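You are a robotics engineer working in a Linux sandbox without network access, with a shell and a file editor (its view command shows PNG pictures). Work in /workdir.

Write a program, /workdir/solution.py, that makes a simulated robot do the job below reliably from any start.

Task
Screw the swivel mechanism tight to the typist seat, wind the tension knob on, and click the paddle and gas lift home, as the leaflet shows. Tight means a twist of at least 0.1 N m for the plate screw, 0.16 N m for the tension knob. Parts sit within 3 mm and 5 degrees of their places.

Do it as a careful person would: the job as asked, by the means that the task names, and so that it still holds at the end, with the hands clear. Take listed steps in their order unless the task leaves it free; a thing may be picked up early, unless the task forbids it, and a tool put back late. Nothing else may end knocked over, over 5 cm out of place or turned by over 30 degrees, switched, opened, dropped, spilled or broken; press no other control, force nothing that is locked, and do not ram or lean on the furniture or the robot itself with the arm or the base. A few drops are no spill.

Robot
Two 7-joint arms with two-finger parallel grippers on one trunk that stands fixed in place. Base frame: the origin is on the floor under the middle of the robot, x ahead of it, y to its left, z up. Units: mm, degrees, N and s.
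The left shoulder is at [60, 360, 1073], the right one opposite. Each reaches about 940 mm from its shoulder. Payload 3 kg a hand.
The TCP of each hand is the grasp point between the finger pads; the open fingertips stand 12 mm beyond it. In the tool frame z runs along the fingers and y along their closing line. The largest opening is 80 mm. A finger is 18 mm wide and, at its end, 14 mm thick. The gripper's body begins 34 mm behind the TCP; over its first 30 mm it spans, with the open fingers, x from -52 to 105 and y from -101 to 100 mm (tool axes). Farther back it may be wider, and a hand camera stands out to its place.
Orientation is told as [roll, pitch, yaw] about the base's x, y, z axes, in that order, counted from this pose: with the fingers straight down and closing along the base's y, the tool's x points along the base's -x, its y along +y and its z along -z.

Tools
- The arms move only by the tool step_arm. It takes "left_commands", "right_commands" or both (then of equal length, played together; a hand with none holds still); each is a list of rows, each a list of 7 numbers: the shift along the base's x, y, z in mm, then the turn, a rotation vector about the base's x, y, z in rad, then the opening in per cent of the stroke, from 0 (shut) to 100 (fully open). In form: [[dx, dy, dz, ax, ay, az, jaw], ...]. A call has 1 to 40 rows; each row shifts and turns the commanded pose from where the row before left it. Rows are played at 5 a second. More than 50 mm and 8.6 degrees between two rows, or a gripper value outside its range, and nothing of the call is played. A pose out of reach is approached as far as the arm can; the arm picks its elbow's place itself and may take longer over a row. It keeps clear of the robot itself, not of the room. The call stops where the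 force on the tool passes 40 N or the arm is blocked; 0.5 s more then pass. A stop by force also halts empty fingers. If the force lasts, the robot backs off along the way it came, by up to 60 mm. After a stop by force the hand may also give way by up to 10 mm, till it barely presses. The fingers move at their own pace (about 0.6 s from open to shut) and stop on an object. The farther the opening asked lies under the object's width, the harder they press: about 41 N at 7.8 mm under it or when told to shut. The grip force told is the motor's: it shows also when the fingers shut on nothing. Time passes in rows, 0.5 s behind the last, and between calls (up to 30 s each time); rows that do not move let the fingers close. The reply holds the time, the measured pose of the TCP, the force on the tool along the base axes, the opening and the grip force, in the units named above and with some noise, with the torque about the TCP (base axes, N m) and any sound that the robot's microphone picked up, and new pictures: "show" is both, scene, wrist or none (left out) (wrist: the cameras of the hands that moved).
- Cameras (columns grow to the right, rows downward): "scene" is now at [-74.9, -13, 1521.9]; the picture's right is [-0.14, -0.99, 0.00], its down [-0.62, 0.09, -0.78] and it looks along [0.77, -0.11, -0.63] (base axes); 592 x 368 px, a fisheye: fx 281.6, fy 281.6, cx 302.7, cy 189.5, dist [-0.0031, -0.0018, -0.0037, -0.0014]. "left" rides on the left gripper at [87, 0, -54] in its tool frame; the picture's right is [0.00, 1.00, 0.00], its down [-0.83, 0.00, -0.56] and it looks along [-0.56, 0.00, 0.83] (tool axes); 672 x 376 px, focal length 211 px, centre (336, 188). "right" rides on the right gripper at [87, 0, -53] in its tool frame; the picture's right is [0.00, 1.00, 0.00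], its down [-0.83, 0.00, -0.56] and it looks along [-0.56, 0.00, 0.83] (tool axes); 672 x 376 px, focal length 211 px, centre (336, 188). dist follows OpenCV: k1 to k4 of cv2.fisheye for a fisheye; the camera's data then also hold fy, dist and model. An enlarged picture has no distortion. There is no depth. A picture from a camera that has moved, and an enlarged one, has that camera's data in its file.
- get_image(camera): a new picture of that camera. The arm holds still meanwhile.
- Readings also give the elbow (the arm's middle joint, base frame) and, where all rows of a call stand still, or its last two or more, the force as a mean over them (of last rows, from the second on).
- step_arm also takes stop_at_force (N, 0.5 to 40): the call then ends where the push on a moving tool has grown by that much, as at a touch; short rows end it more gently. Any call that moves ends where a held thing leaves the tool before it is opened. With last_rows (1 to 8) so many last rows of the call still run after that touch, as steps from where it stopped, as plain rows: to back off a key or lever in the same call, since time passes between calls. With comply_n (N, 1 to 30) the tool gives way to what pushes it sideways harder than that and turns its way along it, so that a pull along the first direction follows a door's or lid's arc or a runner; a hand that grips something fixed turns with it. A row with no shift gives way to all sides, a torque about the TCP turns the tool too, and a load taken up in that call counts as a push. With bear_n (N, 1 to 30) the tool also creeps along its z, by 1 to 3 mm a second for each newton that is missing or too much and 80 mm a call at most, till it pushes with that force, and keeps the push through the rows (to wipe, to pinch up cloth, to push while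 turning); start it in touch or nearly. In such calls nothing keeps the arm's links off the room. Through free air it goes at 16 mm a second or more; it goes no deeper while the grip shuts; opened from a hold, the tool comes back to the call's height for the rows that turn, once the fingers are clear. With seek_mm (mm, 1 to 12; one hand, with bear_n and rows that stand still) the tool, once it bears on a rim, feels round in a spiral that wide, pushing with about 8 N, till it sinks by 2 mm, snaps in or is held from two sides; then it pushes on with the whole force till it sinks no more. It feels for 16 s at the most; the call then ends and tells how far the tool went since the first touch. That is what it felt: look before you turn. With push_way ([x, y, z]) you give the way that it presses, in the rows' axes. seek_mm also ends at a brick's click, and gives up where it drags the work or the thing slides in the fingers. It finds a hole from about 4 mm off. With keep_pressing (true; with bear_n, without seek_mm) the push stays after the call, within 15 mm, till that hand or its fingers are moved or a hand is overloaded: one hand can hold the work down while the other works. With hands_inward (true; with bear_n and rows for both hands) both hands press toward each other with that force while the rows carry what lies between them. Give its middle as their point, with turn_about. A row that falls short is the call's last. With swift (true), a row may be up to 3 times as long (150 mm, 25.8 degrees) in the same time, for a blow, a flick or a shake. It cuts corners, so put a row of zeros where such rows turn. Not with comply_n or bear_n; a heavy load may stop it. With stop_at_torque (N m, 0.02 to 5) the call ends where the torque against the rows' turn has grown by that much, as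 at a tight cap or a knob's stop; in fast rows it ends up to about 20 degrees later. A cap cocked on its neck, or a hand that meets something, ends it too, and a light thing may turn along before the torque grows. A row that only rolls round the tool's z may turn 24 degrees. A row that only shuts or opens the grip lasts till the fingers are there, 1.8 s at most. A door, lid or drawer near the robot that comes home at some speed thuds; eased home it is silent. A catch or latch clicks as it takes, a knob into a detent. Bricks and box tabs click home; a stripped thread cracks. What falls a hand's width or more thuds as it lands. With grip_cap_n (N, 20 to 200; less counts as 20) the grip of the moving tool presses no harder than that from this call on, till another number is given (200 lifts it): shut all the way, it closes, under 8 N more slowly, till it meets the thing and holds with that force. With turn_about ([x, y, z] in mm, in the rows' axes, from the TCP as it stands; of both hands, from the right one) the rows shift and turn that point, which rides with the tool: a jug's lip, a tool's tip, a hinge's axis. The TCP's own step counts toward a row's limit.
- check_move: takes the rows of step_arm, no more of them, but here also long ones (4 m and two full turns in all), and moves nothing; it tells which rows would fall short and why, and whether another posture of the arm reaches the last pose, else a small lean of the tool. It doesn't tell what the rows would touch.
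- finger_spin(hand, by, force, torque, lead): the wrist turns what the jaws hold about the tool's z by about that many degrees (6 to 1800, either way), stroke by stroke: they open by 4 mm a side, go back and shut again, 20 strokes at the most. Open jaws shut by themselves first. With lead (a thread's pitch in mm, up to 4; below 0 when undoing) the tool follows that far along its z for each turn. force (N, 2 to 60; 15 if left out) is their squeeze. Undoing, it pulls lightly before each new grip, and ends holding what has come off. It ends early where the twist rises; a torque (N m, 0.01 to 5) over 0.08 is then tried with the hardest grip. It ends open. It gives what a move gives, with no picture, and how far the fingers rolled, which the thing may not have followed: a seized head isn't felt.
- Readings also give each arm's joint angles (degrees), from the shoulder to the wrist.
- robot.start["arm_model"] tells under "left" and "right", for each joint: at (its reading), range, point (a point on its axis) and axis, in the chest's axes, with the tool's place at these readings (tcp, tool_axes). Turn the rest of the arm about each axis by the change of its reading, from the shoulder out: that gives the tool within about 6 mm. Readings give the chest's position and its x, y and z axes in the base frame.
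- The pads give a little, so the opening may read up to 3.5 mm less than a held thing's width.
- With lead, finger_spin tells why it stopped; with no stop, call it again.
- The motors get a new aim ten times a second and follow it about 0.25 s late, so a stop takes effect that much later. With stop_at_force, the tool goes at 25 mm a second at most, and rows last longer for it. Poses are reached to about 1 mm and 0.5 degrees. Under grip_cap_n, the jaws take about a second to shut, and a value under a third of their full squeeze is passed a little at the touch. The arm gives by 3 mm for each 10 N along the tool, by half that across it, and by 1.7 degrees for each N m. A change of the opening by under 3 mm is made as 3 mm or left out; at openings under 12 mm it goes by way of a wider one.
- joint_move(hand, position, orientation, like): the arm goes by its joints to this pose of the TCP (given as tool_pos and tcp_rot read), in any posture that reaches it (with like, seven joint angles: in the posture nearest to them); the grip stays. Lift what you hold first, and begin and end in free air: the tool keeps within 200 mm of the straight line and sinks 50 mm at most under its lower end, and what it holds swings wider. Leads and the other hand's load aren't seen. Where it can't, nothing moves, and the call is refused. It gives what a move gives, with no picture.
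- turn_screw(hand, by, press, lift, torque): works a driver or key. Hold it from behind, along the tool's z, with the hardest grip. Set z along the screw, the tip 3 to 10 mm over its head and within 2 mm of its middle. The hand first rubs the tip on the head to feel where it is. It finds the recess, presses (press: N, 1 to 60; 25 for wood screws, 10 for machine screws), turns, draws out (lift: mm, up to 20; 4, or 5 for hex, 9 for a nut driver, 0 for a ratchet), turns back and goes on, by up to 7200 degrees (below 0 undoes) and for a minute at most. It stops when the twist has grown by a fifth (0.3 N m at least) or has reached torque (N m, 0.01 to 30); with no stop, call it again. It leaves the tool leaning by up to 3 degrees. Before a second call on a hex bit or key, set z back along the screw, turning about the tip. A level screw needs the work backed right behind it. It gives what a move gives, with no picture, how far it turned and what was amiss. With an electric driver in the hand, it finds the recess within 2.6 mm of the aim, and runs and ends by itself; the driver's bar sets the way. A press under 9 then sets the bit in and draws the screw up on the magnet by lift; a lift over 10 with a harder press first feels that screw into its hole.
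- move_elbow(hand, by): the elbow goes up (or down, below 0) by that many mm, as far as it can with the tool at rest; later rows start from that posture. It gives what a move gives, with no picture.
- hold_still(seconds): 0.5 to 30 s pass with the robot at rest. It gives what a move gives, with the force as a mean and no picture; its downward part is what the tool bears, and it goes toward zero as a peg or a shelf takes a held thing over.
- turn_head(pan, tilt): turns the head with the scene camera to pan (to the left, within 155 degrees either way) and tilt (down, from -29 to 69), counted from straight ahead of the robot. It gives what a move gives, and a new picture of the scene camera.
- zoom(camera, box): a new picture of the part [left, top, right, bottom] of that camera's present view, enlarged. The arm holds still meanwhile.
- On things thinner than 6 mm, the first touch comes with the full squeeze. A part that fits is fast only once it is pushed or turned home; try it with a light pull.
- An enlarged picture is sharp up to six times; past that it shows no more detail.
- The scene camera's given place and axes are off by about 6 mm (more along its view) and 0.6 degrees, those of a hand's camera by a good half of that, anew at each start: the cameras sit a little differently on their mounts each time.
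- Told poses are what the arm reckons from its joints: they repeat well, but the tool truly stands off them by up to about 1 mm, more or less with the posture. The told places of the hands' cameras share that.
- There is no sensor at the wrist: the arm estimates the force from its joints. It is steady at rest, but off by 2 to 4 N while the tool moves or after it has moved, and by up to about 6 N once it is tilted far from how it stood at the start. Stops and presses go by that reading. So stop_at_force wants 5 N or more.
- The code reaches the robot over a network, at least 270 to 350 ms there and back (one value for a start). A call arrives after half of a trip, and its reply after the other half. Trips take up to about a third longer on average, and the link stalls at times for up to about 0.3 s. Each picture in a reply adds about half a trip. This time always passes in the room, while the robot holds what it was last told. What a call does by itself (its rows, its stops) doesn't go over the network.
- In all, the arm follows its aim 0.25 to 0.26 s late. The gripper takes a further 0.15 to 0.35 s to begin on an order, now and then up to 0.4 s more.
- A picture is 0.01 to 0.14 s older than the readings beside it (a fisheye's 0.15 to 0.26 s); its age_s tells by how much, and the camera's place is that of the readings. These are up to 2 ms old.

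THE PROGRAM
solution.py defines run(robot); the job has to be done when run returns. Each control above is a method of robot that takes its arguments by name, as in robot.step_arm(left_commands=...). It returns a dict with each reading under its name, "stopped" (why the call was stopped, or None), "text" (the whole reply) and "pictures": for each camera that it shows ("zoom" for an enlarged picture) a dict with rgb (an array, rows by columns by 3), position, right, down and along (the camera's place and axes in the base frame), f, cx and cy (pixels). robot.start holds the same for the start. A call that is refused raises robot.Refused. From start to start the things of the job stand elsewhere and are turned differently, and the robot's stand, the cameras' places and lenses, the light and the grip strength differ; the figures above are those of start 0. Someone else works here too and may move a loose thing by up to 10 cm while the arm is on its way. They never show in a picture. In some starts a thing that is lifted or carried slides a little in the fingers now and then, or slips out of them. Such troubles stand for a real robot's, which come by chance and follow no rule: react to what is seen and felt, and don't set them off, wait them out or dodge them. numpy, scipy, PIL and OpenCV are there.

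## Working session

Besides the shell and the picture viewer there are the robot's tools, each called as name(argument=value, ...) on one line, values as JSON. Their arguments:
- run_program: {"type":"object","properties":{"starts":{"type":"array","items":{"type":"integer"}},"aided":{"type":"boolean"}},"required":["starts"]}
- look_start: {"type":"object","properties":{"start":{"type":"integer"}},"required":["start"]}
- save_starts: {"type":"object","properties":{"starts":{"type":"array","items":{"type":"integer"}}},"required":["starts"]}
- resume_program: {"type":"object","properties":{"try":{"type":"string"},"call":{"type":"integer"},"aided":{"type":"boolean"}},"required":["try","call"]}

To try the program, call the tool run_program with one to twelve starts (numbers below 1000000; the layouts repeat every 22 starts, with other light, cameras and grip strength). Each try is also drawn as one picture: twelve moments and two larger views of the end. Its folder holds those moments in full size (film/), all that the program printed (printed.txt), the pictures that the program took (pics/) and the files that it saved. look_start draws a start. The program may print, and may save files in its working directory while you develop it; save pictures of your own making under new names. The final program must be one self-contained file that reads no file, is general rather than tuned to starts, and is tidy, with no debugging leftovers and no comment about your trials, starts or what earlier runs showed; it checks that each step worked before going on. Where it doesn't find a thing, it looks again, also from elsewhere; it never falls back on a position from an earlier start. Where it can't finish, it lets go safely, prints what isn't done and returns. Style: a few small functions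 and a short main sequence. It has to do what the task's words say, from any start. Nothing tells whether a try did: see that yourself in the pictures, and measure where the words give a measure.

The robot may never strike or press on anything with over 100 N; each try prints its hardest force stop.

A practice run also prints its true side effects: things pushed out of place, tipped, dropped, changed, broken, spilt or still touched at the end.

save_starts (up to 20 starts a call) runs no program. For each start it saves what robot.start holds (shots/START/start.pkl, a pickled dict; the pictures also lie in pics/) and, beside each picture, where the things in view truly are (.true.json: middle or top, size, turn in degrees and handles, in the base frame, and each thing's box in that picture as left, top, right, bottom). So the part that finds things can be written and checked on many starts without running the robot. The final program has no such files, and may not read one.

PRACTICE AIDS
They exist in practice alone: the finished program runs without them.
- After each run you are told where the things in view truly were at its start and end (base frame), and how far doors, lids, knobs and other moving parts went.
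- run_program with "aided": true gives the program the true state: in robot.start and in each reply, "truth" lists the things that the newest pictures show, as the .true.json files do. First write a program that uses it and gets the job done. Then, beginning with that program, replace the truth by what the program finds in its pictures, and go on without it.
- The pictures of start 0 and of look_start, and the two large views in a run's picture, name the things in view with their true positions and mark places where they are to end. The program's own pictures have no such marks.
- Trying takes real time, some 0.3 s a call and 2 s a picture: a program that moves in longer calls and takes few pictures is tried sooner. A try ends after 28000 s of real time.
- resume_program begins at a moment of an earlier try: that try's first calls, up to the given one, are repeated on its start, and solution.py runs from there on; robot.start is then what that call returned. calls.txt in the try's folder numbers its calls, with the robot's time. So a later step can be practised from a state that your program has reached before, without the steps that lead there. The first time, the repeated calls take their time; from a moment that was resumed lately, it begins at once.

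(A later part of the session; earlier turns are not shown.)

run_program(starts=[57,58,59,60,61,63,64,65,66,73,78,84])

```text
start 57: the program ran to its end; ended at 2000 s after 715 calls; force stops 0; side effects: none; picture: runs/057_start57/film.png
truly, at the start (base frame, mm): typist seat middle [770.0, 95.0, 767.0], turned -88.0 degrees; swivel mechanism middle [673.0, 412.0, 770.0], turned -8.0 degrees; plate screw middle [697.0, -178.0, 744.0], turned 160.0 degrees; plate screw middle [735.0, -229.0, 744.0], turned -35.0 degrees; plate screw middle [568.0, -39.0, 744.0], turned -123.0 degrees; plate screw middle [739.0, -110.0, 744.0], turned 168.0 degrees; tension knob middle [910.0, 342.0, 754.0], turned 143.0 degrees; lever paddle middle [931.0, 499.0, 750.0], turned -148.0 degrees; short gas lift middle [552.0, -244.0, 766.0], turned -98.0 degrees; electric cross screwdriver middle [805.0, -163.0, 899.0], turned -90.0 degrees; cross screwdriver middle [805.0, -248.0, 841.0], turned -90.0 degrees; way bar (green end pushed in: it drives in; red: o middle [800.0, -163.0, 848.0], slid to 5.0 (shut -5.0, open 5.0); electric cross screwdriver shaft middle [806.0, -163.0, 795.0], turned to -0.0 degrees (shut 0.0, open 360.0)
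truly, at the end (base frame, mm): typist seat middle [651.0, 79.0, 767.0], turned -90.0 degrees; swivel mechanism middle [651.0, 56.0, 825.0], turned -90.0 degrees; plate screw middle [593.0, 136.0, 793.0], turned 31.0 degrees; plate screw middle [709.0, 10.0, 793.0], turned -11.0 degrees; plate screw middle [593.0, 24.0, 793.0], turned -29.0 degrees; plate screw middle [709.0, 150.0, 793.0], turned -41.0 degrees; tension knob middle [609.0, 79.0, 855.0], turned -95.0 degrees; lever paddle middle [650.0, -76.0, 831.0], turned -90.0 degrees; short gas lift middle [678.0, 80.0, 923.0], turned 146.0 degrees
truly, parts that move: way bar (green end pushed in: it drives in; red: o slides from -5 (shut) to 5 (open) mm: 5 at the start, 5 to 5 on the way, 5 at the end; electric cross screwdriver shaft turns from 0 (shut) to 360 (open) degrees: -0 at the start, -7915 to -0 on the way, -7914.9 at the end
.6] y-89.9 []
 inspect 588 paddle True [956.  515.6 739.6] y121.8 []
 inspect 590 paddle True [955.8 515.4 739.6] y122.0 []
 take left paddle [956.8 516.8 739.6] y122.5 lean [ 19. -29.] cost 23.9 w 39.8 # 597
 carried True left paddle # 603
 inspect 605 paddle True [915.6 514.7 739.6] y120.7 []
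 take left paddle [915.7 514.9 739.6] y120.8 lean [ 18. -30.] cost 13.7 w 17.9 # 613
 carried True left paddle # 619
 inspect 621 paddle True [874.7 515.9 739.6] y121.2 []
 take left paddle [875.2 515.  739.6] y120.8 lean [ 13. -21.] cost 10.3 w 17.9 # 628
   shape tab 630 [-0.8 -0.4  0. ] [0.55, 0.54]
   feel mate # 632 True [ 0.4 -0.2  9. ] [ 2.7  2.6 -1.2]
  mate paddle # 632 [  0.5  -0.3 -15.8]
   bear fit_paddle 10 [650.1 -45.2 839. ] [ 2.3  3.4 10.5]
   feel touch_top # 639 True [ 0.5  0.2 15.5] [-0.2 -2.5  0. ]
  top paddle right 0.5 []
   bear press_home 15 [650.1 -45.2 854.3] [-3.3 -5.6 14.4]
   #642 step_arm > heard: snap
   bear press_home 22 [649.9 -45.7 853.4] [-8.9 -7.8 22.5]
CHECKPOINT fit_paddle call 645 clock 1784.3
 inspect 647 mechanism True [652.4  79.3 794.4] y-89.8 []
seat right [652.3  79.6 794.4] y-90.1 []
 inspect 649 gas lift True [ 549.7 -262.3  764.4] y-98.6 []
 take right gas lift [ 550.3 -263.8  764.4] y-99.1 lean [-0.  0.] cost 5.0 w 47.8 # 656
   feel mate # 667 True [ 0.2  0.2 20.2] [ 3.  -0.9 -5.4]
   #668 step_arm > the right tool went since the first touch: [3.5, -4.2, -0.7]
   bear mate 8 [684.   74.6 988.9] [2.2 2.4 2. ]
   #670 step_arm > the right tool went since the first touch: [6.3, -2.5, -0.6]
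   bear mate 8 [690.3  71.2 988.2] [ 1.6 -0.7 -0.2]
  mate gas lift # 671 [ 9.5 -7.8  0.9]
TROUBLE # 671 mate < mate < sink_lift < fit_lift
fit_lift: the gas lift did not go into its place
 RECOVERED # 682
 inspect 684 mechanism True [652.1  79.4 794.4] y-89.8 []
seat right [652.   79.8 794.4] y-90.1 []
 inspect 686 gas lift True [ 557.9 -263.5  764.4] y-100.2 []
 take right gas lift [ 556.7 -265.4  764.4] y-99.0 lean [1. 8.] cost 7.3 w 47.6 # 693
   feel mate # 700 False [0.2 0.3 0.2] [ 2.3 -0.3 -8.4]
  mate gas lift # 700 [  0.1   0.5 -17.9]
   bear sink_lift 10 [681.   79.5 960.9] [-1.9 -3.3  2.9]
 sunk [679.3  79.8 944.8] []
   feel touch_top # 708 True [ 0.3 -0.  18.4] [ 2.9  1.8 -0.7]
  top gas lift left 3.4 []
   bear press_home 15 [ 680.    79.6 1033.3] [ 2.   3.2 14.9]
   #711 step_arm > heard: snap
   bear press_home 22 [ 679.8   79.5 1032.4] [-0.3  3.3 23.1]
CHECKPOINT fit_lift call 714 clock 1994.2
The seat is assembled.

start 58: the program ran to its end; ended at 1838 s after 677 calls; force stops 1, the hardest at 42 N; side effects: none; picture: runs/057_start58/film.png
truly, at the start (base frame, mm): typist seat middle [771.0, 41.0, 767.0], turned -85.0 degrees; swivel mechanism middle [704.0, 390.0, 770.0], turned -130.0 degrees; plate screw middle [604.0, -226.0, 744.0], turned -16.0 degrees; plate screw middle [688.0, -224.0, 744.0], turned 137.0 degrees; plate screw middle [557.0, -231.0, 744.0], turned 102.0 degrees; plate screw middle [689.0, -294.0, 744.0], turned -159.0 degrees; tension knob middle [935.0, 275.0, 754.0], turned -11.0 degrees; lever paddle middle [887.0, 413.0, 750.0], turned -120.0 degrees; short gas lift middle [574.0, -348.0, 765.0], turned -43.0 degrees; electric cross screwdriver middle [805.0, -212.0, 899.0], turned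 -90.0 degrees; cross screwdriver middle [805.0, -297.0, 841.0], turned -90.0 degrees; way bar (green end pushed in: it drives in; red: o middle [800.0, -212.0, 848.0], slid to 5.0 (shut -5.0, open 5.0); electric cross screwdriver shaft middle [806.0, -212.0, 795.0], turned to -0.0 degrees (shut 0.0, open 360.0)
truly, at the end (base frame, mm): typist seat middle [656.0, 41.0, 767.0], turned -87.0 degrees; swivel mechanism middle [658.0, 17.0, 825.0], turned -87.0 degrees; plate screw middle [595.0, 94.0, 793.0], turned 174.0 degrees; plate screw middle [710.0, 114.0, 793.0], turned -128.0 degrees; plate screw middle [601.0, -18.0, 793.0], turned 144.0 degrees; tension knob middle [615.0, 39.0, 855.0], turned -79.0 degrees; lever paddle middle [662.0, -114.0, 831.0], turned -87.0 degrees; short gas lift middle [683.0, 42.0, 923.0], turned -122.0 degrees
truly, parts that move: way bar (green end pushed in: it drives in; red: o slides from -5 (shut) to 5 (open) mm: 5 at the start, 5 to 5 on the way, 5 at the end; electric cross screwdriver shaft turns from 0 (shut) to 360 (open) degrees: -0 at the start, -11108 to -0 on the way, -11108 at the end
call 571 clock 1566.5
 inspect 573 mechanism True [656.2  39.8 794.6] y-87.1 []
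seat left [655.7  39.6 794.6] y-87.0 []
 inspect 575 paddle True [901.3 439.2 739.6] y150.4 []
 inspect 577 paddle True [901.5 439.3 739.6] y150.4 []
 take left paddle [901.6 439.3 739.6] y150.1 lean [13. -7.] cost 17.2 w 39.6 # 584
 carried True left paddle # 592
 inspect 594 paddle True [881.2 439.1 739.6] y105.8 []
 inspect 599 paddle False [881.2 439.1 739.6] []
TROUBLE # 599 take < pick < fetch < bring_over < fit_paddle
fit_paddle: the paddle is no longer where it was
 RECOVERED # 602
 inspect 604 mechanism True [656.5  40.3 794.6] y-87.2 []
seat left [655.9  40.2 794.6] y-87.0 []
 inspect 608 paddle False [881.2 439.1 739.6] []
 inspect 612 paddle True [850.  379.5 739.6] y116.2 []
 inspect 614 paddle True [849.6 379.5 739.6] y116.4 []
 take left paddle [849.8 379.5 739.6] y116.4 lean [  7. -13.] cost 7.7 w 18.0 # 621
   shape tab 623 [-0.7  0.   0. ] [0.88, 0.39]
   feel mate # 627 True [ 0.2 -0.6 13. ] [-1.1  0.5 -1.3]
  mate paddle # 627 [  0.3  -0.8 -12. ]
   bear fit_paddle 10 [661.1 -84.9 837.6] [-3.1  0.3 10. ]
   feel touch_top # 634 True [ 0.2 -0.2 16. ] [-2.   0.3  1.9]
  top paddle right 1.0 []
   bear press_home 15 [661.4 -85.5 854.2] [-7.6 -2.5 15.3]
   bear press_home 22 [661.4 -85.4 854.1] [-10.6  -4.4  23.5]
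   bear press_home 30 [661.5 -85.4 854. ] [-13.6  -6.   31.2]
   #639 step_arm > heard: snap | stopped in row 18 (right hand): the force on the tool passed its limit at 42 N (the readings are from after the stop); the commanded pose is now the measured one
   feel press_home # 639 True [ 1.  -0.3  5.6] [-2.   1.4 -0.1]
CHECKPOINT fit_paddle call 641 clock 1740.2
 inspect 643 mechanism True [656.5  41.9 794.4] y-86.9 []
seat right [656.   41.8 794.4] y-86.8 []
 inspect 645 gas lift True [ 587.2 -359.5  764.4] y-42.6 []
 take right gas lift [ 586.7 -359.9  764.4] y-42.6 lean [5. 5.] cost 1.0 w 48.1 # 653
   feel mate # 661 False [ 0.4 -0.3  0.2] [ 1.1 -2.2 -8. ]
  mate gas lift # 661 [  0.6   0.1 -17.9]
   bear sink_lift 10 [682.2  41.1 949.3] [-2.3 -4.3  3.4]
 sunk [683.9  43.6 942. ] []
   feel touch_top # 669 True [ 1.  -0.9 21.4] [-1.4  0.6  0.9]
  top gas lift left 6.4 []
   bear press_home 15 [ 684.1   42.1 1033.8] [ 0.   1.6 14.5]
   bear press_home 22 [ 684.2   41.1 1033.5] [-0.9  2.3 20.7]
   #673 step_arm > heard: snap
   bear press_home 30 [ 685.    41.1 1032.5] [-3.4  4.6 29.8]
CHECKPOINT fit_lift call 676 clock 1831.9
The seat is assembled.

start 59: the program ran to its end; ended at 1624 s after 573 calls; force stops 0; side effects: none; picture: runs/057_start59/film.png
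truly, at the start (base frame, mm): typist seat middle [717.0, 42.0, 767.0], turned -84.0 degrees; swivel mechanism middle [644.0, 353.0, 770.0], turned -8.0 degrees; plate screw middle [530.0, -259.0, 744.0], turned 179.0 degrees; plate screw middle [542.0, -314.0, 744.0], turned -169.0 degrees; plate screw middle [551.0, -400.0, 744.0], turned -138.0 degrees; plate screw middle [618.0, -189.0, 744.0], turned 16.0 degrees; tension knob middle [805.0, 411.0, 754.0], turned 175.0 degrees; lever paddle middle [933.0, 377.0, 750.0], turned 94.0 degrees; short gas lift middle [632.0, -392.0, 837.0], turned 30.0 degrees; electric cross screwdriver middle [805.0, -262.0, 899.0], turned -90.0 degrees; cross screwdriver middle [805.0, -347.0, 841.0], turned -90.0 degrees; way bar (green end pushed in: it drives in; red: o middle [800.0, -262.0, 848.0], slid to 5.0 (shut -5.0, open 5.0); electric cross screwdriver shaft middle [806.0, -262.0, 795.0], turned to -0.0 degrees (shut 0.0, open 360.0)
truly, at the end (base frame, mm): typist seat middle [654.0, 39.0, 767.0], turned -85.0 degrees; swivel mechanism middle [656.0, 15.0, 825.0], turned -85.0 degrees; plate screw middle [591.0, 90.0, 793.0], turned 14.0 degrees; plate screw middle [601.0, -22.0, 793.0], turned 138.0 degrees; plate screw middle [705.0, 114.0, 793.0], turned -17.0 degrees; tension knob middle [612.0, 36.0, 856.0], turned 91.0 degrees; lever paddle middle [666.0, -116.0, 831.0], turned -84.0 degrees; short gas lift middle [681.0, 42.0, 923.0], turned 60.0 degrees
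truly, parts that move: way bar (green end pushed in: it drives in; red: o slides from -5 (shut) to 5 (open) mm: 5 at the start, 5 to 5 on the way, 5 at the end; electric cross screwdriver shaft turns from 0 (shut) to 360 (open) degrees: -0 at the start, -27970 to -0 on the way, -27970 at the end
# 479 True [-0.3 -0.1  9.8] [-0.6  2.   0.8]
  mate knob # 479 [-0.2  0.  -5.1]
   #480 finger_spin > fingers rolled: 1030.0 | strokes: 7
   #481 finger_spin > fingers rolled: 900.0 | strokes: 6
   #482 finger_spin > fingers rolled: 225.0 | strokes: 5 | stopped: the twist at the wrist rose to the torque asked for
   feel touch_top # 486 True [ 0.6  0.2 15.5] [-0.9  1.7  2.2]
  top knob left 0.5 []
CHECKPOINT wind_knob call 489 clock 1389.5
 inspect 491 mechanism True [654.6  40.6 794.2] y-85.0 []
seat left [654.6  40.4 794.2] y-85.0 []
 inspect 493 paddle True [935.2 346.9 739.2] y4.7 []
 inspect 495 paddle True [935.4 346.9 739.2] y4.6 []
 take left paddle [934.9 347.  739.2] y4.1 lean [  3. -35.] cost 24.7 w 21.1 # 502
 carried True left paddle # 509
 inspect 511 paddle True [894.4 348.1 739.2] y-40.2 []
 take left paddle [894.6 348.1 739.2] y-40.6 lean [ 19. -16.] cost 10.3 w 17.5 # 518
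   shape tab 520 [-0.7  0.5  0. ] [0.84, 0.45]
   feel mate # 522 True [-0.2 -0.6 20.1] [1.2 2.6 2.6]
   #523 step_arm > the left tool went since the first touch: [0.5, -0.3, -0.2] | stopped in row 8 (left hand): it sank and bears again, or is held from two sides; the commanded pose is now the measured one
   bear mate 8 [662.8 -85.1 839.9] [2.7 4.3 3.7]
  mate paddle # 524 [ -0.1  -0.9 -14.5]
   bear fit_paddle 10 [662.8 -85.1 839.8] [3.5 3.9 9.8]
   feel touch_top # 531 True [ 0.5 -0.6 14.7] [-0.5  1.6 -0.5]
  top paddle right -0.3 []
   bear press_home 15 [663.4 -84.7 854.7] [-3.8 -1.3 14.4]
   bear press_home 22 [663.3 -84.7 854.6] [-6.6 -2.8 22.1]
   #535 step_arm > heard: snap
   bear press_home 30 [663.4 -85.  853.9] [-12.8  -5.2  31.1]
CHECKPOINT fit_paddle call 538 clock 1529.1
 inspect 540 mechanism True [654.5  38.9 794.9] y-85.0 []
seat right [654.4  38.7 794.9] y-85.0 []
 inspect 542 gas lift True [ 632.4 -392.4  855.9] y0.0 []
 take right gas lift [ 633.6 -393.3  855.9] y-0.0 lean [0. 0.] cost 0.0 w 46.3 # 550
   feel mate # 557 False [0.2 0.1 0.1] [ 0.4  1.4 -6.7]
  mate gas lift # 557 [ -0.8  -0.1 -18. ]
   bear sink_lift 10 [ 680.9   41.3 1004.1] [1.2 1.4 5.1]
 sunk [681.   41.1 942.2] []
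   feel touch_top # 565 True [-0.1  0.4 20.5] [-0.4  2.3  2.1]
  top gas lift left 5.5 []
   bear press_home 15 [ 680.2   41.1 1033.1] [ 0.4  1.4 15.6]
   bear press_home 22 [ 680.3   40.8 1033.3] [-0.3  2.9 22.9]
   #569 step_arm > heard: snap
   bear press_home 30 [ 680.    41.6 1032.4] [ 0.8  2.4 29.3]
CHECKPOINT fit_lift call 572 clock 1618.2
The seat is assembled.

start 60: the program ran to its end; ended at 1719 s after 625 calls; force stops 0; side effects: none; picture: runs/057_start60/film.png
truly, at the start (base frame, mm): typist seat middle [761.0, 104.0, 767.0], turned -98.0 degrees; swivel mechanism middle [654.0, 452.0, 770.0], turned -121.0 degrees; plate screw middle [712.0, -247.0, 744.0], turned -139.0 degrees; plate screw middle [676.0, -238.0, 744.0], turned -130.0 degrees; plate screw middle [707.0, -194.0, 744.0], turned -65.0 degrees; plate screw middle [556.0, -179.0, 744.0], turned -133.0 degrees; tension knob middle [920.0, 391.0, 754.0], turned -5.0 degrees; lever paddle middle [863.0, 502.0, 750.0], turned 45.0 degrees; short gas lift middle [612.0, -313.0, 765.0], turned -13.0 degrees; cross screwdriver middle [805.0, -247.0, 841.0], turned -90.0 degrees; electric cross screwdriver middle [805.0, -162.0, 899.0], turned -90.0 degrees; way bar (green end pushed in: it drives in; red: o middle [800.0, -162.0, 848.0], slid to 5.0 (shut -5.0, open 5.0); electric cross screwdriver shaft middle [806.0, -162.0, 795.0], turned to -0.0 degrees (shut 0.0, open 360.0)
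truly, at the end (base frame, mm): typist seat middle [662.0, 77.0, 767.0], turned -100.0 degrees; swivel mechanism middle [658.0, 54.0, 825.0], turned -100.0 degrees; plate screw middle [731.0, 136.0, 793.0], turned 105.0 degrees; plate screw middle [615.0, 142.0, 793.0], turned 5.0 degrees; plate screw middle [708.0, -2.0, 793.0], turned 3.0 degrees; plate screw middle [596.0, 32.0, 793.0], turned -22.0 degrees; tension knob middle [621.0, 85.0, 855.0], turned 48.0 degrees; lever paddle middle [633.0, -75.0, 831.0], turned -100.0 degrees; short gas lift middle [689.0, 73.0, 923.0], turned -146.0 degrees
truly, parts that move: way bar (green end pushed in: it drives in; red: o slides from -5 (shut) to 5 (open) mm: 5 at the start, 5 to 5 on the way, 5 at the end; electric cross screwdriver shaft turns from 0 (shut) to 360 (open) degrees: -0 at the start, -7858.3 to -0 on the way, -7858.2 at the end
ked for
   feel touch_top # 537 True [ 0.4 -0.5 15.4] [-1.5  1.3  0.7]
  top knob left 0.4 []
CHECKPOINT wind_knob call 540 clock 1486.2
 inspect 542 mechanism True [662.6  76.4 794.8] y-100.2 []
seat left [662.3  75.8 794.8] y-100.0 []
 inspect 544 paddle True [841.1 478.9 739.8] y-45.2 []
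 inspect 546 paddle True [841.1 478.8 739.8] y-45.3 []
 take left paddle [841.3 479.5 739.8] y-45.0 lean [ 11. -11.] cost 7.0 w 17.4 # 553
   shape tab 555 [-0.4  0.   0. ] [0.58, 0.37]
   feel mate # 561 True [ 0.4 -0.3 24.3] [-1.6  0.3  1.9]
   #562 step_arm > the left tool went since the first touch: [0.0, 2.6, -14.4] | stopped in row 8 (left hand): it sank and bears again, or is held from two sides; the commanded pose is now the measured one
   bear mate 8 [638.6 -44.5 839.3] [-0.4 -0.5  0.3]
  mate paddle # 563 [  0.3   2.2 -15.2]
   bear fit_paddle 10 [638.7 -44.6 839.2] [-3.6  2.   9.9]
   feel touch_top # 570 True [-0.1  0.5 15.1] [-0.3  0.3  2.2]
  top paddle right 0.1 []
   bear press_home 15 [638.7 -43.5 854.9] [-5.2 -0.8 14.9]
   bear press_home 22 [638.8 -43.2 854.8] [-7.7 -2.5 20.9]
   #574 step_arm > heard: snap
   bear press_home 30 [638.8 -43.5 853.8] [-11.2  -4.6  30.7]
CHECKPOINT fit_paddle call 577 clock 1583.5
 inspect 579 mechanism True [662.5  77.9 794.9] y-100.1 []
seat right [662.2  77.4 794.9] y-100.0 []
 inspect 581 gas lift True [ 630.2 -317.5  764.9] y-13.0 []
   #588 step_arm > stopped in row 6 (right hand): the held thing left the tool; the commanded pose is now the measured one
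TROUBLE # 588 follow < move < take < pick < fetch < sink_lift < fit_lift
fit_lift: the right hand was stopped: stopped in row 6 (right hand): the held thing left the tool; the commanded pose is now the measured one
 RECOVERED # 592
 inspect 594 mechanism True [662.9  78.5 794.9] y-100.1 []
seat right [662.6  77.9 794.9] y-100.0 []
 inspect 596 gas lift True [ 634.4 -313.3  764.9] y-13.0 []
 take right gas lift [ 632.4 -312.8  764.9] y-12.9 lean [-0. -0.] cost 6.6 w 47.7 # 603
   feel mate # 610 False [-0.3  0.2  0. ] [-1.2 -2.1 -3.8]
  mate gas lift # 610 [ -0.5   0.3 -17.8]
   bear sink_lift 10 [689.5  72.9 960. ] [-1.9 -3.7  3.1]
 sunk [688.6  73.7 945.7] []
   feel touch_top # 618 True [ 0.5 -1.1 17.7] [-2.8  1.8  1.7]
  top gas lift left 2.7 []
   bear press_home 15 [ 689.3   73.2 1033.7] [-1.6  0.5 15.2]
   #621 step_arm > heard: snap
   bear press_home 22 [ 689.    73.  1032.7] [-5.2  0.1 21.5]
CHECKPOINT fit_lift call 624 clock 1712.6
The seat is assembled.

start 61: the program ran to its end; ended at 1763 s after 636 calls; force stops 0; side effects: none; picture: runs/057_start61/film.png
truly, at the start (base frame, mm): typist seat middle [759.0, -38.0, 767.0], turned -86.0 degrees; swivel mechanism middle [659.0, 249.0, 770.0], turned -5.0 degrees; plate screw middle [550.0, -43.0, 744.0], turned -108.0 degrees; plate screw middle [555.0, -132.0, 744.0], turned 179.0 degrees; plate screw middle [555.0, -90.0, 744.0], turned -113.0 degrees; plate screw middle [560.0, -437.0, 744.0], turned 120.0 degrees; tension knob middle [851.0, 215.0, 754.0], turned -180.0 degrees; lever paddle middle [869.0, 305.0, 750.0], turned -132.0 degrees; short gas lift middle [673.0, -465.0, 765.0], turned -117.0 degrees; electric cross screwdriver middle [805.0, -312.0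, 899.0], turned -90.0 degrees; way bar (green end pushed in: it drives in; red: o middle [800.0, -312.0, 848.0], slid to 5.0 (shut -5.0, open 5.0); cross screwdriver middle [805.0, -397.0, 841.0], turned -90.0 degrees; electric cross screwdriver shaft middle [806.0, -312.0, 795.0], turned to -0.0 degrees (shut 0.0, open 360.0); fibre washer middle [701.0, 490.0, 757.0], turned -90.0 degrees; spindle bush middle [591.0, 505.0, 757.0], turned -90.0 degrees; lock plate middle [796.0, 490.0, 758.0], turned -90.0 degrees
truly, at the end (base frame, mm): typist seat middle [653.0, -36.0, 767.0], turned -88.0 degrees; swivel mechanism middle [655.0, -58.0, 825.0], turned -88.0 degrees; plate screw middle [714.0, -103.0, 793.0], turned 136.0 degrees; plate screw middle [598.0, -93.0, 793.0], turned 126.0 degrees; plate screw middle [709.0, 37.0, 793.0], turned -55.0 degrees; tension knob middle [612.0, -36.0, 855.0], turned 156.0 degrees; lever paddle middle [657.0, -190.0, 831.0], turned -87.0 degrees; short gas lift middle [681.0, -34.0, 923.0], turned 165.0 degrees
truly, parts that move: way bar (green end pushed in: it drives in; red: o slides from -5 (shut) to 5 (open) mm: 5 at the start, 5 to 5 on the way, 5 at the end; electric cross screwdriver shaft turns from 0 (shut) to 360 (open) degrees: -0 at the start, -7733.2 to -0 on the way, -7733.2 at the end
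14 paddle True [879.1 319.4 740. ] y110.6 []
 inspect 516 paddle True [879.1 319.6 740. ] y110.6 []
 take left paddle [878.9 319.1 740. ] y110.7 lean [  9. -23.] cost 11.9 w 17.7 # 523
 carried True left paddle # 529
 inspect 531 paddle True [839.3 338.8 740. ] y110.9 []
 take left paddle [840.  338.3 740. ] y110.7 lean [-0.  0.] cost 5.0 w 17.3 # 538
   shape tab 540 [-0.7 -1.5  0. ] [0.74, 0.42]
   feel mate # 542 True [-0.4 -0.5 19.9] [-0.7  0.2 -3.2]
   #543 step_arm > the left tool went since the first touch: [-2.1, 0.7, -2.1] | stopped in row 8 (left hand): it sank and bears again, or is held from two sides; the commanded pose is now the measured one
   bear mate 8 [ 655.8 -159.3  845. ] [-3.3  1.9 -1.2]
  mate paddle # 544 [-2.1  0.7 -7.6]
   bear fit_paddle 10 [ 656.6 -159.2  844.1] [-8.5  7.1 10.6]
TROUBLE # 546 fit_paddle
fit_paddle: the paddle did not go on its tab
 RECOVERED # 560
 inspect 562 mechanism True [653.6 -33.4 794.7] y-87.7 []
seat right [653.2 -33.2 794.7] y-87.7 []
 inspect 565 paddle True [839.8 336.9 740. ] y110.8 []
 inspect 567 paddle True [839.4 337.  740. ] y110.6 []
 take left paddle [839.9 337.1 740. ] y110.8 lean [-0.  0.] cost 7.2 w 18.1 # 574
   shape tab 576 [-0.8 -1.5  0. ] [0.77, 0.42]
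   feel mate # 585 True [0.4 0.6 9.2] [-2.9  1.5 -1.4]
  mate paddle # 585 [  0.3   0.5 -16. ]
   bear fit_paddle 10 [ 656.5 -159.1  836.2] [-5.4  6.7 10. ]
   feel touch_top # 592 True [ 0.1  0.6 15.6] [-0.9 -0.9  1.3]
  top paddle right 0.6 []
   bear press_home 15 [ 656.7 -158.3  854.4] [-6.7 -3.  14.9]
   bear press_home 22 [ 656.8 -158.2  854.3] [-9.9 -4.2 22.5]
   #596 step_arm > heard: snap
   bear press_home 30 [ 656.6 -158.   853.5] [-13.   -5.2  30.6]
CHECKPOINT fit_paddle call 599 clock 1666.6
 inspect 601 mechanism True [654.  -33.6 794.7] y-87.6 []
seat right [653.6 -33.4 794.7] y-87.6 []
 inspect 603 gas lift True [ 664.1 -480.9  764.7] y-116.9 []
 take right gas lift [ 663.7 -482.   764.7] y-116.8 lean [0. 0.] cost 0.0 w 48.3 # 611
   feel mate # 622 False [ 0.1 -0.3  0.2] [ 2.6 -0.7 -6.2]
  mate gas lift # 622 [ -0.3   0.5 -17.7]
   bear sink_lift 10 [682.5 -33.4 950.8] [ 0.7 -0.8  3.2]
 sunk [680.8 -32.2 944.1] []
   feel touch_top # 629 True [-0.9  2.4 18.9] [ 0.4 -1.   2.3]
  top gas lift right 3.9 []
   bear press_home 15 [ 679.6  -29.  1033.4] [ 0.  -1.  15.1]
   #632 step_arm > heard: snap
   bear press_home 22 [ 679.6  -29.1 1032.6] [-2.3 -3.9 23.5]
CHECKPOINT fit_lift call 635 clock 1756.5
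The seat is assembled.

start 63: the program ran to its end; ended at 1623 s after 554 calls; force stops 0; side effects: none; picture: runs/057_start63/film.png
truly, at the start (base frame, mm): typist seat middle [759.0, -38.0, 767.0], turned -89.0 degrees; swivel mechanism middle [615.0, 284.0, 770.0], turned -106.0 degrees; plate screw middle [570.0, 17.0, 744.0], turned -90.0 degrees; plate screw middle [570.0, -246.0, 744.0], turned -171.0 degrees; plate screw middle [547.0, -341.0, 744.0], turned 110.0 degrees; plate screw middle [656.0, -452.0, 744.0], turned -145.0 degrees; tension knob middle [833.0, 391.0, 754.0], turned -86.0 degrees; lever paddle middle [853.0, 244.0, 750.0], turned 29.0 degrees; short gas lift middle [726.0, -361.0, 765.0], turned 82.0 degrees; electric cross screwdriver middle [805.0, -313.0, 899.0], turned -90.0 degrees; way bar (green end pushed in: it drives in; red: o middle [800.0, -313.0, 848.0], slid to 5.0 (shut -5.0, open 5.0); spindle bush middle [591.0, 505.0, 757.0], turned -90.0 degrees; fibre washer middle [701.0, 490.0, 757.0], turned -90.0 degrees; cross screwdriver middle [805.0, -398.0, 841.0], turned -90.0 degrees; electric cross screwdriver shaft middle [806.0, -313.0, 795.0], turned to -0.0 degrees (shut 0.0, open 360.0); stool castor middle [597.0, 587.0, 782.0], turned -90.0 degrees
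truly, at the end (base frame, mm): typist seat middle [646.0, -38.0, 767.0], turned -92.0 degrees; swivel mechanism middle [644.0, -61.0, 825.0], turned -92.0 degrees; plate screw middle [706.0, 30.0, 793.0], turned -44.0 degrees; plate screw middle [590.0, 20.0, 793.0], turned 20.0 degrees; tension knob middle [603.0, -36.0, 855.0], turned -174.0 degrees; lever paddle middle [638.0, -192.0, 831.0], turned -92.0 degrees; short gas lift middle [672.0, -38.0, 923.0], turned -147.0 degrees
truly, parts that move: way bar (green end pushed in: it drives in; red: o slides from -5 (shut) to 5 (open) mm: 5 at the start, 5 to 5 on the way, 5 at the end; electric cross screwdriver shaft turns from 0 (shut) to 360 (open) degrees: -0 at the start, -7641.8 to -0 on the way, -7641.8 at the end
1 [  0.4  -0.1 -66.1]
CHECKPOINT drive_screws call 443 clock 1151.6
 inspect 445 mechanism True [646.  -37.4 794.7] y-91.8 []
seat right [646.7 -37.6 794.7] y-92.0 []
 inspect 448 knob True [833.1 390.  739.8] y-0.0 []
 inspect 450 knob True [833.4 389.9 739.8] y-0.0 []
 take left knob [832.8 390.6 739.8] y-0.0 lean [-0. -0.] cost 0.0 w 39.9 # 457
   shape circle 459 [-1.6  0.   0. ] [0.77, 0.28]
   feel mate # 462 True [-0.1 -0.3  8.5] [-2.5 -3.5  2.7]
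  mate knob # 462 [ 0.  -0.4 -6.5]
   #463 finger_spin > fingers rolled: 1120.0 | strokes: 7
   #464 finger_spin > fingers rolled: 900.0 | strokes: 6
   #465 finger_spin > fingers rolled: 135.0 | strokes: 3 | stopped: the twist at the wrist rose to the torque asked for
   feel touch_top # 470 True [ 1.3  1.3 15.6] [-0.6 -1.2  1.2]
  top knob right 0.6 []
CHECKPOINT wind_knob call 473 clock 1396.8
 inspect 475 mechanism True [645.2 -37.1 794.7] y-91.6 []
seat right [645.9 -37.3 794.7] y-91.8 []
 inspect 478 paddle True [825.1 229.6 739.8] y-60.5 []
 inspect 480 paddle True [825.  229.7 739.8] y-60.5 []
 take left paddle [825.3 229.4 739.8] y-60.6 lean [-0.  0.] cost 2.0 w 17.5 # 487
   shape tab 489 [-1.5 -0.1  0. ] [0.76, 0.41]
   feel mate # 496 True [ 0.2  0.2 10. ] [-1.8 -1.2  2.1]
  mate paddle # 496 [  0.4   0.1 -14.9]
   bear fit_paddle 10 [ 639.1 -162.2  837.5] [-4.2  1.2 10.5]
   #503 joint_move > 
   feel touch_top # 505 True [-0.   0.3 14.5] [ 0.3 -0.5  0.8]
  top paddle right -0.5 []
   bear press_home 15 [ 639.1 -161.5  854.6] [-1.9 -2.5 14.8]
   bear press_home 22 [ 639.1 -161.5  854.4] [-4.5 -3.5 21.3]
   #509 step_arm > heard: snap
   bear press_home 30 [ 638.9 -161.6  853.5] [-10.4  -5.8  30.9]
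CHECKPOINT fit_paddle call 512 clock 1501.2
 inspect 514 mechanism True [645.5 -37.1 794.7] y-91.7 []
seat right [646.2 -37.4 794.7] y-91.8 []
 inspect 516 gas lift True [ 729.1 -342.3  764.7] y82.4 []
 carried False right gas lift # 516
 dragged [ 714.6 -462.8  769.2] 81.88444285942504 []
 inspect 528 gas lift True [ 707.3 -459.7  764.7] y81.5 []
 take right gas lift [ 707.1 -460.4  764.7] y81.4 lean [ 7. -1.] cost 6.0 w 47.9 # 535
   feel mate # 542 False [ 0.2 -0.8  0.4] [ 1.7 -2.  -9.4]
  mate gas lift # 542 [ -0.3  -0.7 -17.5]
   #543 step_arm > heard: snap
   bear sink_lift 10 [671.4 -38.6 938.9] [-1.5 -5.5  2.2]
 sunk [672.  -38.6 941.2] []
   feel touch_top # 549 True [-0.6  0.9 21. ] [-0.2 -0.1 -0.2]
  top gas lift right 6.0 []
CHECKPOINT fit_lift call 553 clock 1617.1
The seat is assembled.

start 64: the program ran to its end; ended at 3005 s after 968 calls; force stops 1, the hardest at 40 N; side effects: none; picture: runs/057_start64/film.png
truly, at the start (base frame, mm): typist seat middle [731.0, 109.0, 767.0], turned -90.0 degrees; swivel mechanism middle [704.0, 431.0, 770.0], turned -83.0 degrees; plate screw middle [626.0, -96.0, 744.0], turned -132.0 degrees; plate screw middle [538.0, -11.0, 744.0], turned -79.0 degrees; tension knob middle [933.0, 302.0, 754.0], turned 99.0 degrees; lever paddle middle [921.0, 447.0, 750.0], turned 86.0 degrees; short gas lift middle [684.0, -237.0, 767.0], turned -72.0 degrees; stool castor middle [597.0, 737.0, 782.0], turned -90.0 degrees; electric cross screwdriver middle [805.0, -163.0, 899.0], turned -90.0 degrees; spindle bush middle [591.0, 655.0, 757.0], turned -90.0 degrees; stool castor middle [669.0, 737.0, 782.0], turned -90.0 degrees; cross screwdriver middle [805.0, -248.0, 841.0], turned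 -90.0 degrees; way bar (green end pushed in: it drives in; red: o middle [800.0, -163.0, 848.0], slid to 5.0 (shut -5.0, open 5.0); castor sleeve middle [620.0, 825.0, 756.0], turned -90.0 degrees; castor sleeve middle [668.0, 825.0, 756.0], turned -90.0 degrees; stool castor middle [741.0, 737.0, 782.0], turned -90.0 degrees
truly, at the end (base frame, mm): typist seat middle [736.0, 147.0, 767.0], turned -92.0 degrees; swivel mechanism middle [704.0, 431.0, 770.0], turned -83.0 degrees; plate screw middle [609.0, 68.0, 799.0], turned 50.0 degrees; plate screw middle [686.0, -168.0, 744.0], turned 117.0 degrees; plate screw middle [613.0, 110.0, 799.0], turned -52.0 degrees; tension knob middle [933.0, 302.0, 754.0], turned 99.0 degrees; lever paddle middle [921.0, 447.0, 750.0], turned 86.0 degrees; short gas lift middle [699.0, -237.0, 766.0], turned 18.0 degrees; way bar (green end pushed in: it drives in; red: o middle [800.0, -163.0, 848.0], slid to 5.0 (shut -5.0, open 5.0)
truly, parts that move: way bar (green end pushed in: it drives in; red: o slides from -5 (shut) to 5 (open) mm: 5 at the start, 5 to 5 on the way, 5 at the end; electric cross screwdriver shaft turns from 0 (shut) to 360 (open) degrees: -0 at the start, -0 to -0 on the way, -0 at the end
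w False [649.7 394.3 742.2] []
 inspect 524 screw False [636.9 505.1 742.2] []
 inspect 530 screw False [750.9 532.3 742.2] []
 inspect 536 screw False [750.3 532.5 742.2] []
 inspect 544 screw False [636.9 505.7 742.2] []
 inspect 592 screw False [612.1 153.9 799.3] []
 inspect 664 screw False [615.9 150.9 799.3] []
 inspect 672 screw False [614.5 150.1 799.3] []
TROUBLE # 700 find < make_room < lay_ready < lay_screws
lay_screws: the screw was not found
 RECOVERED # 703
seat right [736.7 146.6 795. ] y-92.1 []
 inspect 711 screw False [ 716.3 -187.5  745.2] []
 inspect 757 screw False [1029.9  -31.3  743.1] []
   #794 step_arm > right hand out of reach, approached as far as the arm can: row 2 (row 2: joint 5, 6 at its end (1 is at the shoulder); short by 16.0 mm and 0.0 degrees)[[-15, -47, -1, 148, 0, 79, -16], [-140, -39, 143, 70, -164, -32, 8]]
   #795 step_arm > right hand out of reach, approached as far as the arm can: row 1 (row 1: joint 5, 6 at its end (1 is at the shoulder); short by 27.0 mm and 0.0 degrees)[[-15, -47, -1, 148, 0, 79, -16], [-140, -38, 143, 70, -163, -33, 8]]
   #796 joint_move > 
   #798 step_arm > right hand out of reach, approached as far as the arm can: row 29 (row 29: joint 2, 4 at its end (1 is at the shoulder); short by 3.0 mm and 3.0 degrees)[[-15, -47, -1, 148, 0, 79, -16], [54, -98, -24, 173, -58, 76, -119]]
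   #800 joint_move > 
   #801 step_arm > right hand out of reach, approached as far as the arm can: row 29 (row 29: joint 2, 4 at its end (1 is at the shoulder); short by 3.0 mm and 3.0 degrees)[[-15, -47, -1, 148, 0, 79, -16], [54, -98, -24, 173, -58, 77, -119]]
TROUBLE # 801 follow < cross < travel < look < search < find < lay_ready < lay_screws
lay_screws: the right hand did not get where it should
 RECOVERED # 804
seat right [736.3 146.6 795. ] y-92.1 []
 inspect 810 screw False [ 716.3 -187.5  745.2] []
 inspect 818 screw False [ 684.7 -174.5  745.2] []
 inspect 847 screw False [614.1 150.9 800.2] []
 inspect 863 screw False [1030.3  -30.5  743.1] []
   #876 step_arm > right hand out of reach, approached as far as the arm can: row 6 (row 6: joint 6 at its end (1 is at the shoulder); short by 3.0 mm and 0.0 degrees)[[-15, -47, -1, 148, 0, 79, -16], [54, 30, -39, 146, -1, -33, -152]]
   #878 joint_move > 
 inspect 913 screw False [1031.1  -48.1  745.2] []
 inspect 943 screw False [615.9 148.5 800.2] []
 inspect 951 screw False [614.1 148.5 800.2] []
 inspect 967 screw False [1029.9  -30.5  743.1] []
DEV TIME LIMIT

start 65: the program ran to its end; ended at 1610 s after 564 calls; force stops 1, the hardest at 40 N; side effects: none; picture: runs/057_start65/film.png
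truly, at the start (base frame, mm): typist seat middle [775.0, -26.0, 767.0], turned -88.0 degrees; swivel mechanism middle [684.0, 344.0, 770.0], turned -83.0 degrees; plate screw middle [564.0, -27.0, 744.0], turned -163.0 degrees; plate screw middle [571.0, -394.0, 744.0], turned -170.0 degrees; plate screw middle [557.0, 75.0, 744.0], turned -116.0 degrees; plate screw middle [570.0, -79.0, 744.0], turned 150.0 degrees; tension knob middle [817.0, 379.0, 754.0], turned -115.0 degrees; lever paddle middle [855.0, 270.0, 750.0], turned 12.0 degrees; short gas lift middle [689.0, -304.0, 767.0], turned -102.0 degrees; electric cross screwdriver middle [805.0, -263.0, 899.0], turned -90.0 degrees; way bar (green end pushed in: it drives in; red: o middle [800.0, -263.0, 848.0], slid to 5.0 (shut -5.0, open 5.0); cross screwdriver middle [805.0, -348.0, 841.0], turned -90.0 degrees; electric cross screwdriver shaft middle [806.0, -263.0, 795.0], turned to -0.0 degrees (shut 0.0, open 360.0); spindle bush middle [591.0, 555.0, 757.0], turned -90.0 degrees; fibre washer middle [701.0, 540.0, 757.0], turned -90.0 degrees
truly, at the end (base frame, mm): typist seat middle [646.0, -25.0, 767.0], turned -88.0 degrees; swivel mechanism middle [647.0, -48.0, 825.0], turned -89.0 degrees; plate screw middle [706.0, -93.0, 793.0], turned 176.0 degrees; plate screw middle [702.0, 47.0, 793.0], turned -41.0 degrees; plate screw middle [586.0, 29.0, 793.0], turned -8.0 degrees; tension knob middle [605.0, -25.0, 855.0], turned -141.0 degrees; lever paddle middle [648.0, -180.0, 831.0], turned -89.0 degrees; short gas lift middle [674.0, -24.0, 923.0], turned 114.0 degrees
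truly, parts that move: way bar (green end pushed in: it drives in; red: o slides from -5 (shut) to 5 (open) mm: 5 at the start, 5 to 5 on the way, 5 at the end; electric cross screwdriver shaft turns from 0 (shut) to 360 (open) degrees: -0 at the start, -7830 to -0 on the way, -7830 at the end
ean [-0.  0.] cost 0.0 w 39.9 # 456
   shape circle 458 [0.9 0.9 0. ] [0.52, 0.31]
   feel mate # 462 True [0.2 0.3 9. ] [ 0.8 -1.3 -0.6]
  mate knob # 462 [ 0.1  0.3 -6. ]
   #463 finger_spin > fingers rolled: 1030.0 | strokes: 7
   #464 finger_spin > fingers rolled: 890.0 | strokes: 6
   #465 finger_spin > fingers rolled: 235.0 | strokes: 5 | stopped: the twist at the wrist rose to the torque asked for
   feel touch_top # 470 True [ 1.4  0.4 15.5] [-2.  -1.1  1.7]
  top knob right 0.5 []
CHECKPOINT wind_knob call 473 clock 1349.8
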